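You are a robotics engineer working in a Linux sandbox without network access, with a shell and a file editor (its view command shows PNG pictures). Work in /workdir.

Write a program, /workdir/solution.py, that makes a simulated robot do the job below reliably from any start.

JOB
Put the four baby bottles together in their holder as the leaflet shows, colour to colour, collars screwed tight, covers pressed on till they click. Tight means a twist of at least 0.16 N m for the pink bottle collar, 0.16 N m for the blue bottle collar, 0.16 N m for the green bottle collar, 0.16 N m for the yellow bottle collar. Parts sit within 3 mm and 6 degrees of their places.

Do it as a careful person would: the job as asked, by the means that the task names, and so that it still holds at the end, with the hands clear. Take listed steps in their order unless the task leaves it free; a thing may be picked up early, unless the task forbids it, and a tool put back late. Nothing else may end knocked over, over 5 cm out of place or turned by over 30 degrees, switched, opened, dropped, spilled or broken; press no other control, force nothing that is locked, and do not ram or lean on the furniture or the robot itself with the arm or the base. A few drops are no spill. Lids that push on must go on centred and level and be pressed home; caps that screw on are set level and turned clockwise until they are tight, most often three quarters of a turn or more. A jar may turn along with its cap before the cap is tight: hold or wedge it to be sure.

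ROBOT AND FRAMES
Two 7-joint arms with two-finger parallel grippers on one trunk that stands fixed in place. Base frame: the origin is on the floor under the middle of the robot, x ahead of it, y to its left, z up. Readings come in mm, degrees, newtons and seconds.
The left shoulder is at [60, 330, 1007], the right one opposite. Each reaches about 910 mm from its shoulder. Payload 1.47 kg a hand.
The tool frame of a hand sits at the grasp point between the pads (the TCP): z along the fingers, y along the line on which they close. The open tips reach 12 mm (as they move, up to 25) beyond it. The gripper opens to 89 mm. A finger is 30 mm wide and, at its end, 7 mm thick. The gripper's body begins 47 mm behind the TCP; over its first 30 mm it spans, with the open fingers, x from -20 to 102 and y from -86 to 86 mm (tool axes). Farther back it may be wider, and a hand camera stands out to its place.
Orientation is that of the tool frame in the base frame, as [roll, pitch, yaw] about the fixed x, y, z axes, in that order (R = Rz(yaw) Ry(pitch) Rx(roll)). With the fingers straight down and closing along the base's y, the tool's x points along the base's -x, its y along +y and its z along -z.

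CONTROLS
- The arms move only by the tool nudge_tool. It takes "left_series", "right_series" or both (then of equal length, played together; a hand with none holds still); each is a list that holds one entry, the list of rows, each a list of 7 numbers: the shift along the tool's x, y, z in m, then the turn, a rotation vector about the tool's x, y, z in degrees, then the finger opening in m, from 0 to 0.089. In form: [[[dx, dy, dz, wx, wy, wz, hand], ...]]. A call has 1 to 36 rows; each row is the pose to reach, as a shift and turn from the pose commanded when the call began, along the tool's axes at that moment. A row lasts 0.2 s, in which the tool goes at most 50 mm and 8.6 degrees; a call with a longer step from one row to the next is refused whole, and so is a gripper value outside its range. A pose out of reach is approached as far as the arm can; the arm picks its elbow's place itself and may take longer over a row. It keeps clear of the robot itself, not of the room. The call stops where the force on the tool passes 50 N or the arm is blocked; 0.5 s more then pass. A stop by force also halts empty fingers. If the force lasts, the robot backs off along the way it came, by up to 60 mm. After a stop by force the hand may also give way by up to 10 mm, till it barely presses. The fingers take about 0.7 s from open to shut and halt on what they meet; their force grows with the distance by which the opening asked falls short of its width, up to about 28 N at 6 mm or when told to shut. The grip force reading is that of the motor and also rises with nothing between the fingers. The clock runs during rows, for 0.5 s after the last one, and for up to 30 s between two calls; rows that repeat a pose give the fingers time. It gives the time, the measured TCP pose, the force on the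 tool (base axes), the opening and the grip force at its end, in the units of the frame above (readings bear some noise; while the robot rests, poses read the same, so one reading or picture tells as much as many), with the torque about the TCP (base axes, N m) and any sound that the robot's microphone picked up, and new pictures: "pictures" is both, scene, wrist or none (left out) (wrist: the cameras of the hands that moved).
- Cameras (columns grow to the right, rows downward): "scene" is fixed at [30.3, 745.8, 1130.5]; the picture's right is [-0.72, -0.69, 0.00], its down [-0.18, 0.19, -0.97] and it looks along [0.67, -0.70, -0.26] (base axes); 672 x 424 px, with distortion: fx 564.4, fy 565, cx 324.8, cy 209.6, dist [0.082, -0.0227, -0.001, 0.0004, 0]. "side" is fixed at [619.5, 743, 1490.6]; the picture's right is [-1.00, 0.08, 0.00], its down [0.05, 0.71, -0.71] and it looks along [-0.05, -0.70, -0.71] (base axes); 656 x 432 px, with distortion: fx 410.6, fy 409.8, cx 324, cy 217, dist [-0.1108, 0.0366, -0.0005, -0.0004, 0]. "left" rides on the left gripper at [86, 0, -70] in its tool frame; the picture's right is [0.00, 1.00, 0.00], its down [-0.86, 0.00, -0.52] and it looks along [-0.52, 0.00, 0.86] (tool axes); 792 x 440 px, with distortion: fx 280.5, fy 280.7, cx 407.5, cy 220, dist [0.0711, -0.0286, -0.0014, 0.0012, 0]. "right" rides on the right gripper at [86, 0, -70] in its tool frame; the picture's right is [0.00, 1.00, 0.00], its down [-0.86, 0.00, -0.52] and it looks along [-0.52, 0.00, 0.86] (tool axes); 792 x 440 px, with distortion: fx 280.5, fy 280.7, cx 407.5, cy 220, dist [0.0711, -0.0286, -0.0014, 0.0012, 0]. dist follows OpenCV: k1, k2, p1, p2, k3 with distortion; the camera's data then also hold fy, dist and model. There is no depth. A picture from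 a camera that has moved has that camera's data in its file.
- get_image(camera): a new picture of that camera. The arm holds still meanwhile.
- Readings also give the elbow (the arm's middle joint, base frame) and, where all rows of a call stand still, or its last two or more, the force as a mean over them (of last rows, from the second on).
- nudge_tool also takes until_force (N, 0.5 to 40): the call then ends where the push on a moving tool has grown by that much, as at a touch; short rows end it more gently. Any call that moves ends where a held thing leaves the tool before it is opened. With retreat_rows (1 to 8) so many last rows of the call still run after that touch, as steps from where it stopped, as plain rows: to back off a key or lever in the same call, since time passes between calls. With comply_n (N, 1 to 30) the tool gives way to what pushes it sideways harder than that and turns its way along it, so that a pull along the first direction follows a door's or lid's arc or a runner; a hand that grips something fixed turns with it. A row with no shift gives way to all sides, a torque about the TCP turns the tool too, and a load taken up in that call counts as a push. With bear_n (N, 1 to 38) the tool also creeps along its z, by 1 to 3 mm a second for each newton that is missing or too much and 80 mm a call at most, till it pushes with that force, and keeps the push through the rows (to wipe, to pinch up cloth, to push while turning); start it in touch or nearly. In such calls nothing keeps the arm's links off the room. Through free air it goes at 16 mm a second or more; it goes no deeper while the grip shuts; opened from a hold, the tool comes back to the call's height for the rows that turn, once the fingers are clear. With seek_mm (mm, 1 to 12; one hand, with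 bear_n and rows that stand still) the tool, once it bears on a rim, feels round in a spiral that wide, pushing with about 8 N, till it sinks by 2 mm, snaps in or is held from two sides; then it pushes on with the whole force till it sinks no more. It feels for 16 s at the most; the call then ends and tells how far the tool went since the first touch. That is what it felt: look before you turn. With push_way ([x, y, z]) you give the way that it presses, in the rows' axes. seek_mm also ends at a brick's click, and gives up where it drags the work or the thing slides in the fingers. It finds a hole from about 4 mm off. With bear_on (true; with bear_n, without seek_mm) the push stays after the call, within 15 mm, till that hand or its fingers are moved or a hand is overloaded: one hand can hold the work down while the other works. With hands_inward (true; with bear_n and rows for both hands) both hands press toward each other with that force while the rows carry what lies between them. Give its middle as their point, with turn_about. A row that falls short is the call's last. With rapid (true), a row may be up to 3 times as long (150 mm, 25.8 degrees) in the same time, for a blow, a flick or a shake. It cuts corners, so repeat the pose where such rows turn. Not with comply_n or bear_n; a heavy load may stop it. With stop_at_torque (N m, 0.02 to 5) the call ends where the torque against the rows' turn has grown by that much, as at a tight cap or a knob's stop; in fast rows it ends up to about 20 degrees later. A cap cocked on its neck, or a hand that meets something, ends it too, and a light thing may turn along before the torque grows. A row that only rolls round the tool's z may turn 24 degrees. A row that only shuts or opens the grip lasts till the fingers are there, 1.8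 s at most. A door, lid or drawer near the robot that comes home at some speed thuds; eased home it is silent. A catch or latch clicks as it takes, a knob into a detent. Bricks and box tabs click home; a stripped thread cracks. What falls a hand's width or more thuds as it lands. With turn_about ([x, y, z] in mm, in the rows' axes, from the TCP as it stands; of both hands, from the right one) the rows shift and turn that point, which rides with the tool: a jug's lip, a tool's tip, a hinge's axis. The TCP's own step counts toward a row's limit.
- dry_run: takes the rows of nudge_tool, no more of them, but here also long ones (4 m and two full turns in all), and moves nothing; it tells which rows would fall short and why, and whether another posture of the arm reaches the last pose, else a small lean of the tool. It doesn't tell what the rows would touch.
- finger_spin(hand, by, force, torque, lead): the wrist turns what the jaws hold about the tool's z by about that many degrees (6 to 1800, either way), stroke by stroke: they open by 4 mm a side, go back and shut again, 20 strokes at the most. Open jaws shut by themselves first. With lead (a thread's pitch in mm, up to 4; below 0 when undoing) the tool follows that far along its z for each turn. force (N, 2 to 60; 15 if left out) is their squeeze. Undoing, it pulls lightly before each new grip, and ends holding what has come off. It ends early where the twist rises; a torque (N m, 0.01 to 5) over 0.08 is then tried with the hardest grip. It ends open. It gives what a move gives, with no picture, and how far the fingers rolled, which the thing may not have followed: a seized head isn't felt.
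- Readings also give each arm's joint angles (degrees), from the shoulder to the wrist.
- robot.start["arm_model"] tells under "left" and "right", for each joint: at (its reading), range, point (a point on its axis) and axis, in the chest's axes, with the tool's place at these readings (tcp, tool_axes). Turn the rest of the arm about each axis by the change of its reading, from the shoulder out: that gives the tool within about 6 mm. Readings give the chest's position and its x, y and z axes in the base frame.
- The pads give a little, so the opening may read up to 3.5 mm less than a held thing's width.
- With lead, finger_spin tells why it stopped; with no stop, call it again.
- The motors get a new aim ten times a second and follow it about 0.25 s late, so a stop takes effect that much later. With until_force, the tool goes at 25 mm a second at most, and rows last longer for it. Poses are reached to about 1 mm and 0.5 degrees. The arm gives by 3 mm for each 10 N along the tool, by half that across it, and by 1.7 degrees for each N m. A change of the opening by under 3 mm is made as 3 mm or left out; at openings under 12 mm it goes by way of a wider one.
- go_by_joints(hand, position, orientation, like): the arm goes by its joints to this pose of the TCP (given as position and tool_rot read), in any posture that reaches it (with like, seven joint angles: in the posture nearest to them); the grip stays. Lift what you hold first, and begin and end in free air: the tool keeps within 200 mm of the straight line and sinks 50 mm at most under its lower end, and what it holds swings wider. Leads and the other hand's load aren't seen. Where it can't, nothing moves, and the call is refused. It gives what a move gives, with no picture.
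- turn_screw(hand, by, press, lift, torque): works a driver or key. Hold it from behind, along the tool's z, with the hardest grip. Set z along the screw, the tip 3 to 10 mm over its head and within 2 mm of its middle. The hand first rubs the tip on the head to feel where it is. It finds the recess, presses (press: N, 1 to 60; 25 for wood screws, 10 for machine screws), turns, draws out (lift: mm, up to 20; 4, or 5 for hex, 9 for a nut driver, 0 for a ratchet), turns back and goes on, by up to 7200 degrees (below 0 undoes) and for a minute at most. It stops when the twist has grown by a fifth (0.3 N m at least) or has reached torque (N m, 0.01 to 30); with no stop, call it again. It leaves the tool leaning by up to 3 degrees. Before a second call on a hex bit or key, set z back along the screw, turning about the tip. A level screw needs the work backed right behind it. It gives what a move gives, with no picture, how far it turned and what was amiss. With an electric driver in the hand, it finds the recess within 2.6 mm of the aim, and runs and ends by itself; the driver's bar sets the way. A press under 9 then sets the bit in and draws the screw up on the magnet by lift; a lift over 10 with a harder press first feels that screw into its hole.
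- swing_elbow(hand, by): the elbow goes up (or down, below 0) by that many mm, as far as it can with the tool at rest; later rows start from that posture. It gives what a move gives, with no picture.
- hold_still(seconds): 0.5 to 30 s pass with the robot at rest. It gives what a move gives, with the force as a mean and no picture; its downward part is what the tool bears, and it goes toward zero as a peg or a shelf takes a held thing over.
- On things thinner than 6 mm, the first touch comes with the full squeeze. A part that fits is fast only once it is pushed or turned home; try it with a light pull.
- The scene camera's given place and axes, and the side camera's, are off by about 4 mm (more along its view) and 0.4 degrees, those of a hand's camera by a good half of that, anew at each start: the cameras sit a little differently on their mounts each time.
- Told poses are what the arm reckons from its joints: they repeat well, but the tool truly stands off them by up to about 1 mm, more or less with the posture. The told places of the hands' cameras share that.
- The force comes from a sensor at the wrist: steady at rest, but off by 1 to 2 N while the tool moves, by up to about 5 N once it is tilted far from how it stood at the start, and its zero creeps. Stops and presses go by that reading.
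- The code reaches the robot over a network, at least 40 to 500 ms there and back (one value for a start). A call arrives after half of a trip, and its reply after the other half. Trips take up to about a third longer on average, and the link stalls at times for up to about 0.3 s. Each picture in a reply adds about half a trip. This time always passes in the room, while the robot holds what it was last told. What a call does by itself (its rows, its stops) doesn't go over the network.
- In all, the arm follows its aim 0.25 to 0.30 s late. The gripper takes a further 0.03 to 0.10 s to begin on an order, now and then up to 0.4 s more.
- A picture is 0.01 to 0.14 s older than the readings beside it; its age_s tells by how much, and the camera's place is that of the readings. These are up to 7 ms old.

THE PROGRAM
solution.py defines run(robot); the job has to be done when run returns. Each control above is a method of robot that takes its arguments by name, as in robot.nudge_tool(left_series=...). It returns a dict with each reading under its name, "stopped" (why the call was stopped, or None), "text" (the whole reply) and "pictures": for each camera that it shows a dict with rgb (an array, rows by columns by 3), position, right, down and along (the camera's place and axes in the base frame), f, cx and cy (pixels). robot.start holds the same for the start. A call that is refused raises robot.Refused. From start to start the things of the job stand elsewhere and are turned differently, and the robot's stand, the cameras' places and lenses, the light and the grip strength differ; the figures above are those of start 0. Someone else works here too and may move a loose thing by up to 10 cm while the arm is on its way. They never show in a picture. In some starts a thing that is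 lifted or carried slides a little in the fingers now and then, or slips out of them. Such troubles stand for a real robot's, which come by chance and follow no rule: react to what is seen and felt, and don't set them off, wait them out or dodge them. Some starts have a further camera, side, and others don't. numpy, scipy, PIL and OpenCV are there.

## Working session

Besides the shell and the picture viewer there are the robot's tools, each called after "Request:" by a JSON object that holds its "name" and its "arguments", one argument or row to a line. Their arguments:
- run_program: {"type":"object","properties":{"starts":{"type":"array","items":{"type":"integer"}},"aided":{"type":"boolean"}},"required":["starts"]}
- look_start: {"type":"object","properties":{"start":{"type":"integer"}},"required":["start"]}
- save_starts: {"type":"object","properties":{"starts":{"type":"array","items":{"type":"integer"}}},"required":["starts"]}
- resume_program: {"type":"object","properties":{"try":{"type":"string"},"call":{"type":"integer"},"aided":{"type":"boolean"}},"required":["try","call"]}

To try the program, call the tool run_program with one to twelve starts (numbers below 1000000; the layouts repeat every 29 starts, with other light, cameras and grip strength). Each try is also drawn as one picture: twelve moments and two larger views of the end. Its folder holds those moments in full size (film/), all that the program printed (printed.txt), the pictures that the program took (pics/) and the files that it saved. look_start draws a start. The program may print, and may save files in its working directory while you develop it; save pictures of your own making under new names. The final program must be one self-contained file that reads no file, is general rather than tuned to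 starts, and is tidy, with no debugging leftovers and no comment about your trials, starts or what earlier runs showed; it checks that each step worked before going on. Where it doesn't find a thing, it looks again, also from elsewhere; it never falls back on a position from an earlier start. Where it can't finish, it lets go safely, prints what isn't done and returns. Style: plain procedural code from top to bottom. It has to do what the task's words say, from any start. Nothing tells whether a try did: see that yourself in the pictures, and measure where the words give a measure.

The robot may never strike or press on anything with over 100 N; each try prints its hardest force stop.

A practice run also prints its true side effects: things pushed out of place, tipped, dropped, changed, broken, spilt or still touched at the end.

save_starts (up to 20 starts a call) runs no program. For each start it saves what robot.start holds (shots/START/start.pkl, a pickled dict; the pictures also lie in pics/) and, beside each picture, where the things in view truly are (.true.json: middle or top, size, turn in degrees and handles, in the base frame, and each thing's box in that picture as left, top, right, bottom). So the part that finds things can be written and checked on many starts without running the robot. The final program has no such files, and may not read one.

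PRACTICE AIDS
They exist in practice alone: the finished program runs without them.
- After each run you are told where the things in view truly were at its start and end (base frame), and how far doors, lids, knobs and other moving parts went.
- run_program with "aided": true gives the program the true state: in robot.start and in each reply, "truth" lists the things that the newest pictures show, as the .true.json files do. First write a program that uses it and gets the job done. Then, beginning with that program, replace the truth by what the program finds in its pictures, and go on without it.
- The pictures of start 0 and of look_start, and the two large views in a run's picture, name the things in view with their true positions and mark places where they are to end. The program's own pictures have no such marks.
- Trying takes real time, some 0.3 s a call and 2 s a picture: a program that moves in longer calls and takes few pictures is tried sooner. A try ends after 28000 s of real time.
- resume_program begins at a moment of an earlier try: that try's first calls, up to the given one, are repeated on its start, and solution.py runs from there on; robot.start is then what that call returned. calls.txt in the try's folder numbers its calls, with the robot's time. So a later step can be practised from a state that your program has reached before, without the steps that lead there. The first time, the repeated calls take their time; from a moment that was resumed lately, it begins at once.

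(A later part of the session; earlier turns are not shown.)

```bash
cd /workdir && cat src/build.sh && wc -l src/*.py && cat src/head.py src/motion.py
```

```text
#!/bin/sh
# build.sh [debug]
cd /workdir/src
out=../solution.py
cat head.py > $out
for f in motion camera holder parts scene handle fasten rescue main "$@"; do [ -f $f.py ] && { echo >> $out; cat $f.py >> $out; }; done
cd .. && python -c "import solution" && wc -l solution.py
   98 src/camera.py
   57 src/debug.py
   94 src/fasten.py
  179 src/handle.py
   73 src/head.py
  132 src/holder.py
  105 src/main.py
  152 src/motion.py
  125 src/parts.py
  145 src/scene.py
 1160 total
"""Put four baby bottles together in their holder: bottles, vent tubes, teats, collars, covers.

All parts are round, so each is found by laying its outline over the edges in the hand cameras' pictures.
Lengths are in mm, angles in degrees, forces in N and twists in N m.
"""
from itertools import product

import cv2
import numpy as np
from scipy.ndimage import binary_opening, label, maximum_filter
from scipy.spatial import ConvexHull
from scipy.spatial.transform import Rotation as Rot

S = {}  # what the program knows of the robot and the table
UP = np.array([0., 0., 1.])
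HANDS = ('left', 'right')
ORDER = ('bottle', 'vent', 'teat', 'collar', 'cover')
COLOURS = ('pink', 'blue', 'green', 'yellow')

# The arms: lengths that set their reach, the stretch kept in reserve, and how they yield to a downward push (mm per N).
ARM_LENGTH, WRIST_LENGTH, WRIST_OFFSET, RESERVE = 648.9, 246.8, 76., 22.
GIVE, BOW = .9, .09
FREE_HEIGHT = 210.

# Colours as hue angles on the first two tint axes.
TINT_AXES = np.array([[1, -1, 0], [1, 1, -2], [1, 1, 1]]) / np.array([[2 ** .5], [6 ** .5], [3]])
HUE, TEAT_HUE = dict(pink=0, blue=-123, green=161, yellow=82), 73
TAG_STRENGTH = dict(pink=.24, blue=.4, green=.26, yellow=.6)

# The holder, about the middle of its row of wells.
WELL_PITCH, TAG_OFFSET, HOLDER_HEIGHT = 78., 41., 29.5
WELL_PLACES = WELL_PITCH * np.array([1.5, .5, -.5, -1.5])
HOLDER_MIDDLE, HOLDER_HALF = np.array([-7., 0.]), np.array([46., 160.])
CLUTTER_HEIGHT = 64

# profile: (radius, height, shows as a line); painted: the heights that bear the colour; rings: a coarse hull (radius, height).
SHAPE = dict(
    bottle=dict(painted=(51, 62), rings=[(26, 0), (26, 25), (26, 50), (26, 76), (17.5, 98)],
                profile=[(0, 0, 0), (24, 0, 0), (26, 2.5, 1), (26, 49, 1), (26.6, 64, 1), (25.8, 72, 0), (24.5, 76, 0),
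                         (17.3, 81.6, 1), (17.3, 98, 1), (14.7, 98, 1), (0, 98, 0)]),
    vent=dict(painted=(58, 68), rings=[(4, 0), (4, 15), (4, 30), (4, 45), (17, 58), (17, 67)],
              profile=[(0, 0, 0), (4, 0, 1), (4, 53, 0), (14.5, 53, 0), (14.5, 58, 0), (17.2, 58, 1), (17, 66.3, 1),
                       (10.3, 65, 1), (0, 65, 0)]),
    teat=dict(painted=(0, 41), rings=[(14, 0), (17, 5), (12.5, 21), (5.5, 40)],
              profile=[(0, 0, 0), (14, 0, 0), (14, 2.5, 0), (17, 2.5, 0), (17.2, 5, 1), (12.8, 5, 0), (12.5, 13, 0),
                       (11.7, 18, 0), (9.2, 22.5, 0), (5.5, 26, 0), (4.9, 37.2, 1), (3, 39.5, 0), (0, 40, 0)]),
    collar=dict(painted=(0, 25), rings=[(24, 0), (24, 19), (21.5, 24)],
                profile=[(0, 0, 0), (19, 0, 1), (23.7, 0, 1), (23.8, 18.2, 1), (23.3, 18.9, 0), (21.5, 22.2, 0),
                         (20, 24, 1), (13.4, 24.2, 1), (0, 24.2, 0)]),
    cover=dict(painted=(0, 46), rings=[(24.5, 0), (24, 32), (20, 45)],
               profile=[(0, 0, 0), (21.5, 0, 1), (24.5, 0, 1), (24.2, 7.5, 1), (23.8, 30, 0), (21.8, 36.5, 0),
                        (19.8, 40.7, 1), (12, 44, 0), (0, 45, 0)]))

# stand, seat: height of the foot over the table, when waiting and when put on; lowest: nothing under it shows while it waits;
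# least_fit: a poorer outline fit isn't this part; slack: how far it may end from its place, aside and in height.
PART = dict(
    bottle=dict(radius=26, tall=98, stand=0, seat=5, lowest=-1, least_fit=.5, slack=(3, 6), soft=False),
    vent=dict(radius=17, tall=67, stand=10.5, seat=45, lowest=57, least_fit=.6, slack=(2.5, 4), soft=False),
    teat=dict(radius=17, tall=40, stand=0, seat=108, lowest=-1, least_fit=.45, slack=(2.2, 5), soft=True),
    collar=dict(radius=24, tall=24, stand=0, seat=97.5, lowest=-1, least_fit=.72, slack=(3, 2.8), soft=False),
    cover=dict(radius=24.5, tall=45, stand=0, seat=112, lowest=-1, least_fit=.58, slack=(3, 4), soft=True))

# height, inset: where the pads' lowest corners go; width: the part's there; gaps: the openings that tell a good hold.
GRIP = dict(
    bottle=dict(height=42, inset=10, width=52, open=70, gaps=(47, 55)),
    vent=dict(height=59, inset=7, width=34, open=50, gaps=(29, 37)),
    teat=dict(height=26, inset=10, width=11, open=32, gaps=(4.5, 13)),
    collar=dict(height=2.5, inset=10, width=48, open=64, gaps=(43, 51)),
    cover=dict(height=7, inset=10, width=48.5, open=64, gaps=(35, 51)),
    step=dict(height=19.3, inset=3, width=43, open=58, gaps=(39.5, 44.5)))

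# The collars' thread: its pitch, the height of a tight collar's foot, and the twist to feel, with a margin over the 0.16 asked.
THREAD_PITCH, TIGHT_SEAT, TIGHT_TWIST = 3., 92.5, .2

# ---------------------------------------------------------------- moving the arms

def turn_z(degrees):
    return Rot.from_euler('z', degrees, degrees=True).as_matrix()


def attitude(yaw, lean):
    """Tool pointing down, its camera toward yaw and its fingers leaning that way."""
    return turn_z(yaw) @ Rot.from_euler('y', -lean, degrees=True).as_matrix() @ np.diag([1., -1., -1.])


def yaw_and_lean(rotation):
    return np.degrees([np.arctan2(rotation[0, 1], -rotation[1, 1]), np.arctan2(rotation[2, 0], -rotation[2, 2])])


def bearing(hand, point):
    """Yaw of the line from a hand's shoulder to a point."""
    dx, dy = point[:2] - S['shoulder'][hand][:2]
    return np.degrees(np.arctan2(dy, dx))


def spare_reach(hand, position, rotation):
    """By how many mm the arm could still stretch at this pose."""
    wrist = position - WRIST_LENGTH * rotation[:, 2] - S['shoulder'][hand]
    along = wrist @ rotation[:, 2]
    across = np.linalg.norm(wrist - along * rotation[:, 2])
    return ARM_LENGTH - np.hypot(along, across - WRIST_OFFSET)


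def within_reach(hand, position, rotation):
    """The position, drawn toward the shoulder where the arm would be nearly straight."""
    inward = -turn_z(bearing(hand, position))[:, 0]
    for _ in range(200):
        if spare_reach(hand, position, rotation) < RESERVE - 8:
            position = position + inward
    return position


def reading(hand, name):
    return np.array(S['reply'][f'{hand}_{name}'], float)


def measured(hand):
    return reading(hand, 'position') - S['bias'][hand], Rot.from_euler('xyz', reading(hand, 'tool_rot'), degrees=True).as_matrix()


def force(hand):
    return reading(hand, 'ft_force') - S['zero'][hand]


def send(hand, rows, **options):
    """Play rows of (position, rotation, opening), given in the base frame, and keep track of the arm's aim."""
    origin, axes = S['aim'][hand]
    series = [[*map(float, axes.T @ (p - origin) / 1000),
               *map(float, Rot.from_matrix(axes.T @ r).as_rotvec(degrees=True)), float(g) / 1000] for p, r, g in rows]
    if 'bear_n' in options:
        options.update(push_way=[float(v) for v in axes.T @ -UP], bear_n=float(np.clip(options['bear_n'] + S['zero'][hand][2], 1, 38)))
    S['reply'] = S['robot'].nudge_tool(**{f'{hand}_series': [series]}, **options)
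    S['heard'] += ' '.join(line for line in S['reply']['text'].lower().split('\n') if line.startswith('heard'))
    position, rotation, S['opening'][hand] = rows[-1]
    here, turned = measured(hand)
    if S['reply']['stopped'] or 'seek_mm' in options:
        position, rotation, S['agreed'][hand] = here, turned, 1
    elif 'bear_n' in options:
        position, S['agreed'][hand] = np.r_[position[:2], here[2] - GIVE * force(hand)[2]], 0
    elif np.linalg.norm(position - origin) > 5 and np.linalg.norm(force(hand)) < 2.5:
        S['agreed'][hand] += 1
        weight = 1 / min(S['agreed'][hand], 6) if np.linalg.norm(here - position) < 6 else 1
        position = position + weight * (here - position)
        rotation = rotation @ Rot.from_rotvec(weight * Rot.from_matrix(rotation.T @ turned).as_rotvec()).as_matrix()
    S['aim'][hand] = position, rotation
    return not S['reply']['stopped']


def poses_between(start, goal, step):
    """Evenly spaced poses on the straight line after start, up to goal."""
    first, last = yaw_and_lean(start[1]), yaw_and_lean(goal[1])
    count = int(max(np.linalg.norm(goal[0] - start[0]) / step, np.linalg.norm(last - first) / 7.8)) + 1
    return [(start[0] + (goal[0] - start[0]) * t, attitude(*first + (last - first) * t)) for t in np.arange(1, count + 1) / count]


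def move(hand, way, opening=None, step=38., settle=0, **options):
    """Go through the poses of way in straight lines; False if the arm was stopped."""
    opening = S['opening'][hand] if opening is None else opening
    corners = [S['aim'][hand]] + [(within_reach(hand, *pose), pose[1]) for pose in way]
    rows = [(*pose, opening) for start, goal in zip(corners, corners[1:]) for pose in poses_between(start, goal, step)]
    rows += rows[-1:] * settle
    while len(rows) > 36:
        if not send(hand, rows[:30], **{name: value for name, value in options.items() if name != 'pictures'}):
            return False
        rows = rows[30:]
    return send(hand, rows, **options)


def stay(hand, count=1, opening=None, **options):
    opening = S['opening'][hand] if opening is None else opening
    return send(hand, [(*S['aim'][hand], opening)] * count, **options)


def raised(pose, height):
    return pose[0] + height * UP, pose[1]


def way_over(hand, goal):
    """Up to a height that is free of everything on the table, across, and down to a pose."""
    ends = [raised(pose, max(S['free_height'] - pose[0][2], 0)) for pose in (S['aim'][hand], goal)]
    return ends + [goal]


def park(hand):
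    move(hand, way_over(hand, (S['shoulder'][hand] * [1, 1.4, 1] + [400, 0, 20], attitude(0, 12))), opening=89)


def use(hand):
    """Make room for one hand by parking the other."""
    if S['busy'] not in (None, hand):
        park(S['busy'])
    S['busy'] = hand


def tip_length(opening):
    """How far the fingertips reach beyond the TCP."""
    return np.sqrt(55 ** 2 - (opening / 2 - 9) ** 2) - 30


def grasp_pose(foot, yaw, lean, grip):
    """Tool pose whose lowest pad corners stand grip['height'] over a part's foot, grip['inset'] short of its axis."""
    rotation = attitude(yaw, lean)
    contact = foot + (grip['height'] + grip['inset'] * np.sin(np.radians(lean))) * UP
    return contact - rotation @ [grip['inset'] - 15, 0, tip_length(grip['width'])], rotation


def gripper_points(opening):
    """Points on the outline of fingers, links, body and camera, in the tool frame."""
    half, tip = opening / 2, tip_length(opening)
    finger = [(x, half + y, tip - z) for x in (-15, 0, 15) for y, z in ((0, 0), (6.5, 0), (6.5, 20), (8, 40))]
    finger += [(x, half + y, tip - z) for x in (-8, 8) for y, z in ((12.5, 10), (12.5, 25), (15, 42), (32, 59), (49, 76))]
    body = [(x, y, z) for x, z in ((-22, -49), (30, -49)) for y in (0, 25, 50)]
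    body += [(x, y, z) for x, z in ((-57, -85), (52, -70), (74, -81), (98, -69), (110, -90)) for y in (0, 20)]
    side = np.array(finger + body, float)
    return np.vstack([side, side * [1, -1, 1]])


def post_distances(points, posts):
    """How far each point is aside of, and above, each of some upright cylinders (x, y, radius, top)."""
    posts = np.array([(0, 0, 0, -1e3), *posts])
    return np.linalg.norm(points[:, None, :2] - posts[:, :2], axis=2) - posts[:, 2], points[:, None, 2] - posts[:, 3]


def clearances(points, posts):
    return np.maximum(*post_distances(points, posts)).min(1)
```

```bash
cd /workdir && cat src/camera.py src/holder.py src/parts.py
```

```text
# ---------------------------------------------------------------- pictures

def make_view(hand, picture, tool, gap):
    """A hand camera's picture with its place, its edge maps and the pixels that the fingers fill."""
    left, _, right = np.linalg.svd(np.array([picture['right'], picture['down'], picture['along']], float).T)
    view = dict(hand=hand, told=(np.array(picture['position']) - S['bias'][hand], left @ right), tool=tool, gap=gap,
                focal=np.array([picture['f'], picture['fy']], float), dist=np.array(picture['dist'], float),
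                middle=np.array([picture['cx'], picture['cy']], float))
    mount_view(view, S['mount'][hand])
    smooth = cv2.GaussianBlur(np.asarray(picture['rgb'], np.float32), (0, 0), 1.)
    light = (smooth / 255) ** 1.5
    grey = light.mean(2, keepdims=True)
    gx, gy = (cv2.Sobel(grey + 1.6 * (light - grey), cv2.CV_32F, *order, scale=1 / 8) for order in ((1, 0), (0, 1)))
    xx, yy, xy = (gx * gx).mean(2), (gy * gy).mean(2), (gx * gy).mean(2)
    level = cv2.GaussianBlur(xx + yy, (0, 0), 2.) + 4 * np.median(xx + yy) + 1e-6
    view['log'], view['edges'] = np.log(smooth + 8), np.dstack([(xx - yy) / level, 2 * xy / level])
    view['fingers'] = finger_mask(view)
    return view


def look(hand, way, **options):
    """Go through the poses of way, come to rest and take a picture."""
    if not move(hand, way, settle=3, pictures='wrist', **options):
        stay(hand, 2, pictures='wrist')
    S['zero'][hand] = reading(hand, 'ft_force').clip(-4, 4)
    return make_view(hand, S['reply']['pictures'][hand], measured(hand), float(reading(hand, 'finger_gap')))


def look_at(hand, target, distance, turn=0):
    """A view of a place from a distance, with the hand turned by some degrees from its natural yaw."""
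    use(hand)
    for lean in range(20, 41, 2):
        rotation = attitude(bearing(hand, target) + turn, lean)
        if spare_reach(hand, target - distance * rotation[:, 2], rotation) > RESERVE:
            break
    return look(hand, way_over(hand, (target - distance * rotation[:, 2], rotation)), opening=89)


def mount_view(view, mount):
    """Set a view's place from the told one and the camera's shift (mm) and turn (degrees) on its mount."""
    position, axes = view['told']
    view['eye'], view['axes'] = position + axes @ mount[:3], axes @ Rot.from_rotvec(mount[3:], degrees=True).as_matrix()
    return view


def distort(view, x, y):
    k1, k2, p1, p2, k3 = view['dist']
    r = np.minimum(x * x + y * y, 3.2)
    return x * k + 2 * p1 * x * y + p2 * (r + 2 * x * x), y * k + p1 * (r + 2 * y * y) + 2 * p2 * x * y


def project(view, points):
    local = (points - view['eye']) @ view['axes']
    depth = np.maximum(local[..., 2], 1.)
    x, y = (np.clip(local[..., i] / depth, -3, 3) for i in (0, 1))
    return np.stack(distort(view, x, y), -1) * view['focal'] + view['middle']


def onto_plane(view, pixel, height):
    """Where a pixel's ray meets the level plane at a height."""
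    seen = (np.asarray(pixel, float) - view['middle']) / view['focal']
    ideal = seen
    for _ in range(10):
        ideal = ideal + seen - np.array(distort(view, *ideal))
    ray = view['axes'] @ [*ideal, 1]
    return view['eye'] + ray * (height - view['eye'][2]) / ray[2]


def sample(image, pixels, outside=0):
    """Image values at an array of pixel places, interpolated."""
    flat = pixels.reshape(-1, 2).astype(np.float32)
    grid = np.pad(flat, ((0, -len(flat) % 1024 + 1024), (0, 0))).reshape(-1, 1024, 2)
    values = cv2.remap(image, grid, None, cv2.INTER_LINEAR, borderMode=cv2.BORDER_CONSTANT, borderValue=[outside] * 4)
    return values.reshape(-1, *image.shape[2:])[:len(flat)].reshape(*pixels.shape[:-1], *image.shape[2:])


def finger_mask(view):
    """1 on the fingers, 2 on the gripper's body and the picture's rim, else 0."""
    half, tip = view['gap'] / 2, tip_length(view['gap'])
    pad = [(x, half + y, tip - z) for x in (-15, 15) for y in (0, 7) for z in (0, 50)]
    back = [(x, half + y, tip - z) for x in (-10, 10) for y in (0, 14) for z in (10, 45)]
    link = [(x, y, z) for x in (-17, 17) for y, z in ((half, tip - 36), (half + 20, tip - 36), (half + 55, tip - 70), (14, -48), (75, -55))]
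    mask = np.zeros(view['log'].shape[:2], np.uint8)
    for piece in (pad, back, link):
        for side in (1, -1):
            corners = (np.array(piece) * [1, side, 1]) @ view['tool'][1].T + view['tool'][0]
            cv2.fillConvexPoly(mask, cv2.convexHull(project(view, corners).round().astype(np.int32)), 1)
    mask = cv2.dilate(mask, np.ones((9, 9), np.uint8))
    mask[-22:], mask[:2], mask[:, :2], mask[:, -2:] = 2, 2, 2, 2
    return mask.astype(np.float32)


def in_sight(view, points, pixels):
    """Which points are in the picture and not behind the fingers."""
    between = np.abs((points - view['tool'][0]) @ view['tool'][1][:, 1]) < view['gap'] / 2 + 1
    return sample(view['fingers'], pixels, 2) < np.where(between, 1.2, .2)

# ---------------------------------------------------------------- the holder, and the cameras' mounts

def holder_frame(pose, points):
    """Points given in the plane of the holder's top, in the base frame; pose is x, y, z, yaw."""
    points = np.asarray(points, float)
    return points @ turn_z(pose[3])[:, :2].T + pose[:3]


def holder_outline():
    """Points on the rims of wells and tags, each with the way from dark to bright."""
    ring = [(np.cos(a), np.sin(a)) for a in np.arange(32) * np.pi / 16]
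    marks = [(27 * c, 27 * s, c, s) for c, s in ring]
    marks += [(7 * side - TAG_OFFSET, y, side, 0) for side in (1, -1) for y in np.linspace(-16, 16, 7)]
    marks += [(x - TAG_OFFSET, 20 * side, 0, side) for side in (1, -1) for x in (-3.5, 0, 3.5)]
    marks = np.concatenate([np.array(marks) + [0, y, 0, 0] for y in WELL_PLACES])
    return marks[:, :2], marks[:, 2:]


def holder_edges(view, pose, reach):
    """The holder's edges as found within reach pixels of where the pose puts them: index, pixel and normal."""
    marks, ways = holder_outline()
    points = holder_frame(pose, marks)
    pixels = project(view, points)
    along = project(view, holder_frame(pose, marks + .1 * ways[:, ::-1] * [-1, 1])) - pixels
    normals = along[:, ::-1] * [1, -1] / (np.linalg.norm(along, axis=1, keepdims=True) + 1e-9)
    normals *= np.sign(((project(view, holder_frame(pose, marks + .1 * ways)) - pixels) * normals).sum(1))[:, None]
    steps = np.arange(-reach - 1, reach + 1.1, .5)
    across = sample(np.exp(view['log']).mean(2), pixels[:, None] + steps[:, None] * normals[:, None])
    rise = (across[:, 2:] - across[:, :-2]) / (across.max(1, keepdims=True) + 1)
    best, rows = rise[:, 1:-1].argmax(1) + 1, np.arange(len(rise))
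    before, peak, after = (rise[rows, best + i] for i in (-1, 0, 1))
    offsets = steps[best + 1] + np.clip(.25 * (before - after) / np.minimum(before - 2 * peak + after, -1e-6), -.5, .5)
    found = np.flatnonzero((peak > .025) & (peak >= np.maximum(before, after)) & in_sight(view, points, pixels))
    return found, (pixels + offsets[:, None] * normals)[found], normals[found]


def fit_holder(views, pose, mount, spread, reaches=(9, 5, 3, 2)):
    """Holder pose and camera mount that suit the views best, and the share of the outline that they explain."""
    marks, first = holder_outline()[0], np.r_[pose, mount]
    guess = first
    for reach in reaches:
        edges = [holder_edges(mount_view(view, guess[4:]), guess[:4], reach) for view in views]

        def misses(values):
            points = holder_frame(values[:4], marks)
            return np.concatenate([((project(mount_view(view, values[4:]), points[found]) - pixels) * normals).sum(1)
                                   for view, (found, pixels, normals) in zip(views, edges)])

        for _ in range(3):
            miss = misses(guess)
            slopes = np.array([(misses(guess + step) - miss) / .01 for step in np.diag(spread) * .01]).T
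            weighted = slopes.T / (1 + (miss / (.25 * reach)) ** 2)
            guess = guess - spread * np.linalg.solve(weighted @ slopes + np.eye(10), weighted @ miss + (guess - first) / spread)
    return guess[:4], guess[4:], np.sum(np.abs(misses(guess)) < 1) / (len(marks) * len(views))


def spot_holder(view):
    """Rough pose of the holder and the colours of its wells, from a row of four tags; None if there is none."""
    brightness = view['log'].mean(2)
    tint = (view['log'] - np.median(view['log'][brightness >= np.percentile(brightness, 96)], axis=0)) @ TINT_AXES.T
    spots = []
    for colour in COLOURS:
        hue = np.radians(HUE[colour])
        strength = tint[..., 0] * np.cos(hue) + tint[..., 1] * np.sin(hue)
        mask = (strength > TAG_STRENGTH[colour]) & (strength > .92 * np.hypot(tint[..., 0], tint[..., 1]))
        _, _, stats, middles = cv2.connectedComponentsWithStats(mask.astype(np.uint8))
        spots.append([onto_plane(view, m, view['eye'][2] - 1) - view['eye'] for s, m in zip(stats[1:], middles[1:]) if 50 < s[4] < 3000][:12])
    best = None
    for rays in product(*spots):
        rays = np.array(rays)
        order = np.argsort(-rays[:, np.ptp(rays, axis=0).argmax()])
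        steps = np.diff(rays[order], axis=0)
        pitch = np.linalg.norm(steps.mean(0))
        if np.abs(steps - steps.mean(0)).max() < .1 * pitch and 100 < WELL_PITCH / pitch < 600:
            for row in (order, order[::-1]):
                line = rays[row[0]] - rays[row[-1]]
                yaw = np.degrees(np.arctan2(-line[0], line[1]))
                pose = np.r_[view['eye'] + rays.mean(0) * WELL_PITCH / pitch + turn_z(yaw)[:, 0] * TAG_OFFSET, yaw]
                pose, _, share = fit_holder([view], pose, S['mount'][view['hand']], np.array([9, 9, 9, 3] + [1e-3] * 6))
                if share > .55 and (best is None or share > best[0]):
                    best = share, pose, [COLOURS[i] for i in row]
    return best and best[1:]


def holder_white(views, pose):
    """The colour of the holder's top between its wells, as these views show it."""
    points = holder_frame(pose, [(x, y) for x in (-38, -25, 0, 25) for y in (-WELL_PITCH, 0, WELL_PITCH)])
    seen = [sample(view['log'], project(view, points))[in_sight(view, points, project(view, points))] for view in views]
    seen = np.concatenate(seen)
    seen = seen[np.argsort(seen.max(1))][len(seen) // 4:max(len(seen) * 3 // 4, 1)]
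    return seen.mean(0)


def feel_holder(hand, pose):
    """The height of the holder's top by a light touch between its middle wells; None if nothing was felt."""
    spot, tips = holder_frame(pose, (-28, 0)), dict(height=0, inset=0, width=16)
    poses = [grasp_pose(spot, bearing(hand, spot), lean, tips) for lean in range(18, 41, 2)]
    goal = next((p for p in poses if spare_reach(hand, *p) > RESERVE + 10), poses[-1])
    move(hand, [raised(goal, 60), raised(goal, 8)], opening=tips['width'])
    touched = not move(hand, [raised(goal, -8)], step=1.5, until_force=2.5)
    position, rotation = measured(hand)
    height = (position + rotation @ [-15, 0, tip_length(reading(hand, 'finger_gap'))])[2]
    move(hand, [raised(goal, 60)])
    return height if touched else None


def meet_holder(hand):
    """Find the holder with one hand and learn how that hand's camera sits; False if the holder isn't found."""
    places = [S['shoulder'][hand] * [1, across, 1] + [ahead, 0, -260] for ahead in (680, 560, 780) for across in (.4, -.1, 1)]
    for place in ([S['holder'][:3]] if 'holder' in S else []) + places:
        view = look_at(hand, place, 290)
        found = spot_holder(view)
        if found:
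            break
    else:
        return False
    pose, S['wells'] = found
    S['free_height'] = pose[2] + FREE_HEIGHT - HOLDER_HEIGHT - 40
    views = [view] + [look_at(hand, pose[:3], 175, turn) for turn in (50, -50, 0)]
    S['free_height'] += 40
    spread = np.array([9, 9, 9, 3, 1.5, 1.5, 2.5, .25, .25, .25])
    pose, mount, _ = fit_holder(views, pose, np.zeros(6), spread)
    height = feel_holder(hand, pose)
    if height is not None and abs(height - pose[2]) < 6:
        pose[2], spread[2] = height, .05
        pose, mount, _ = fit_holder(views, pose, np.zeros(6), spread)
    S['mount'][hand] = mount
    S['white'][hand] = holder_white([mount_view(view, mount) for view in views], pose)
    S['bias'][hand] = pose[:3] - S.setdefault('holder', pose)[:3]
    S['aim'][hand] = S['aim'][hand][0] - S['bias'][hand], S['aim'][hand][1]
    return True

# ---------------------------------------------------------------- seeing the parts

def new_part(kind, foot, colour=None, axis=UP, lowest=-1.):
    """A part's pose; nothing of it under the height lowest is expected to show."""
    return dict(kind=kind, foot=np.array(foot, float), colour=colour, axis=axis, lowest=lowest, squash=np.eye(3))


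def middle_of(part):
    return part['foot'] + part['axis'] * (max(part['lowest'], 0) + PART[part['kind']]['tall']) / 2


def frame_of(axis):
    """A rotation whose z is the given axis."""
    across = np.cross(axis, [1, 0, 0] if abs(axis[0]) < .9 else [0, 1, 0])
    across /= np.linalg.norm(across)
    return np.column_stack([across, np.cross(axis, across), axis])


def unhidden(profile, points, eye):
    """Which points of a part's skin its own body leaves in view of the eye; all in the part's frame."""
    rays = (eye - points) / np.linalg.norm(eye - points, axis=1, keepdims=True)
    probes = points[:, None] + rays[:, None] * np.geomspace(1.5, 90, 18)[:, None]
    heights = np.maximum.accumulate(profile[:, 1]) + np.arange(len(profile)) * 1e-6
    radii = np.interp(probes[..., 2], heights, profile[:, 0], 0, 0)
    inside = (np.hypot(probes[..., 0], probes[..., 1]) < radii - .4) & (probes[..., 2] > .2) & (probes[..., 2] < heights[-1] - .2)
    return ~inside.any(1)


def appearance(view, part):
    """How a part shows in a view: outline points with their edge directions and lengths, and points that bear its colour."""
    shape, frame = SHAPE[part['kind']], part['squash'] @ frame_of(part['axis'])
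    profile, eye = np.array(shape['profile'], float), np.linalg.solve(frame, view['eye'] - part['foot'])
    distance, toward = np.hypot(*eye[:2]) + 1e-6, np.arctan2(eye[1], eye[0])
    slants = np.diff(profile[:, :2], axis=0)
    angles = toward + np.arange(28) * np.pi / 14
    rings = np.column_stack([np.cos(angles), np.sin(angles), 0 * angles])
    facing = slants[:, 1:] * (rings @ eye - profile[:-1, :1]) - slants[:, :1] * (eye[2] - profile[:-1, 1:2])
    facing /= np.linalg.norm(slants, axis=1)[:, None] * np.linalg.norm(eye)
    points, tangents, skin = [], [], [np.zeros((0, 3))]
    for i, (radius, height, line) in enumerate(profile[:-1]):
        if i:
            shown = rings[np.maximum(facing[i - 1], facing[i]) > 0 if line else facing[i - 1] * facing[i] < 0]
            points.append(shown * radius + height * UP)
            tangents.append(np.cross(UP, shown) * radius * np.pi / 14)
        count = int(np.linalg.norm(slants[i]) / 4) + 1
        for r, z in profile[i, :2] + slants[i] * (np.arange(count)[:, None] + .5) / count:
            if shape['painted'][0] < z < shape['painted'][1] and (r > 13 or slants[i, 1]):
                skin.append(rings[facing[i] > .25] * r + z * UP)
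            cosine = (r + slants[i, 0] * (eye[2] - z) / slants[i, 1]) / distance if slants[i, 1] else 2
            if abs(cosine) < 1:
                sides = toward + np.array([1, -1]) * np.arccos(cosine)
                outward = np.column_stack([np.cos(sides), np.sin(sides), [0, 0]])
                points.append(outward * r + z * UP)
                tangents.append((outward * slants[i, 0] + slants[i, 1] * UP) / count)
    points, tangents, skin = np.concatenate(points), np.concatenate(tangents), np.concatenate(skin)
    shown = unhidden(profile, points, eye) & (points[:, 2] >= part['lowest'])
    points, tangents = points[shown] @ frame.T + part['foot'], tangents[shown] @ frame.T
    skin = skin[unhidden(profile, skin, eye) & (skin[:, 2] >= part['lowest'])] @ frame.T + part['foot']
    steps = project(view, points + tangents / 2) - project(view, points - tangents / 2)
    doubled = 2 * np.arctan2(steps[:, 0], -steps[:, 1])
    return points, np.column_stack([np.cos(doubled), np.sin(doubled)]), np.linalg.norm(steps, axis=1), skin


def grid(reach, step, ways=np.eye(3)[:2]):
    """Shifts within a square or cube, along the given directions."""
    ticks = np.arange(-round(reach / step), round(reach / step) + 1) * step
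    return np.array(list(product(ticks, repeat=len(ways)))) @ ways


def match(views, part, shifts):
    """For each shift of a part: how well the edges in the views follow its outline; near 1 where it is, near 0 elsewhere."""
    fit, seen = np.zeros(len(shifts)), .25 * len(views) ** .5
    for view in views:
        if np.all(np.abs(project(view, middle_of(part)) - view['middle']) < view['middle'] + 30):
            points, directions, lengths, _ = appearance(view, part)
            moved = points + shifts[:, None]
            pixels = project(view, moved)
            weights = in_sight(view, moved, pixels) * lengths / (lengths.sum() + 1e-6)
            fit, seen = fit + ((sample(view['edges'], pixels) * directions).sum(2) * weights).sum(1), seen + weights.sum(1)
    return fit / seen


def home_in(views, part, reach, ways=np.eye(3)[:2]):
    """The part, shifted by up to reach mm to where its outline fits best, with that fit."""
    pixel = min(np.linalg.norm(view['eye'] - middle_of(part)) / view['focal'][0] for view in views)
    for step in (1.6 * pixel, .4 * pixel):
        shifts = grid(reach, step, ways)
        fits = match(views, part, shifts)
        part, reach = dict(part, foot=part['foot'] + shifts[fits.argmax()], fit=fits.max()), 1.3 * step
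    return part


def tint_of(views, part):
    """The middle colour of a part's skin, measured from white; zero if it isn't in sight."""
    values = [np.zeros(3)] * 2
    for view in views:
        skin = appearance(view, part)[3]
        pixels = project(view, skin)
        values += list(sample(view['log'], pixels)[in_sight(view, skin, pixels)] - S['white'][view['hand']])
    return np.median(np.array(values) @ TINT_AXES.T, axis=0)


def for_kind(view, kind):
    """The view as it suits a kind of part: for a teat, without the edges that touch neither its colour nor deep shade."""
    if kind != 'teat':
        return view
    tint = (view['log'] - S['white'][view['hand']]) @ TINT_AXES.T
    near = (tint[..., :2] @ turn_z(TEAT_HUE)[:2, 0] > .2) | (tint[..., 2] < -1.5)
    return dict(view, edges=view['edges'] * cv2.dilate(near.astype(np.uint8), np.ones((5, 5), np.uint8))[..., None])


def find_held(view, part):
    """The part between the pads, where it may have slid by up to 10 mm."""
    sight = middle_of(part) - view['eye']
    sight /= np.linalg.norm(sight)
    closing = view['tool'][1][:, 1]
    ways = np.array([np.cross(closing, sight), 2.5 * sight, closing / 2])
    views, shift = [for_kind(view, part['kind'])], np.zeros(3)
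    for reach, step, count in ((10, .5, 2), (2, .4, 3), (.4, .1, 3)):
        shifts = shift + grid(reach, step, ways[:count])
        shifts = shifts[np.linalg.norm(shifts, axis=1) < 10]
        fits = match(views, part, shifts)
        shift = shifts[np.argmax(fits - .015 * np.linalg.norm(shifts, axis=1))]
    return dict(part, foot=part['foot'] + shift, fit=fits.max())
```

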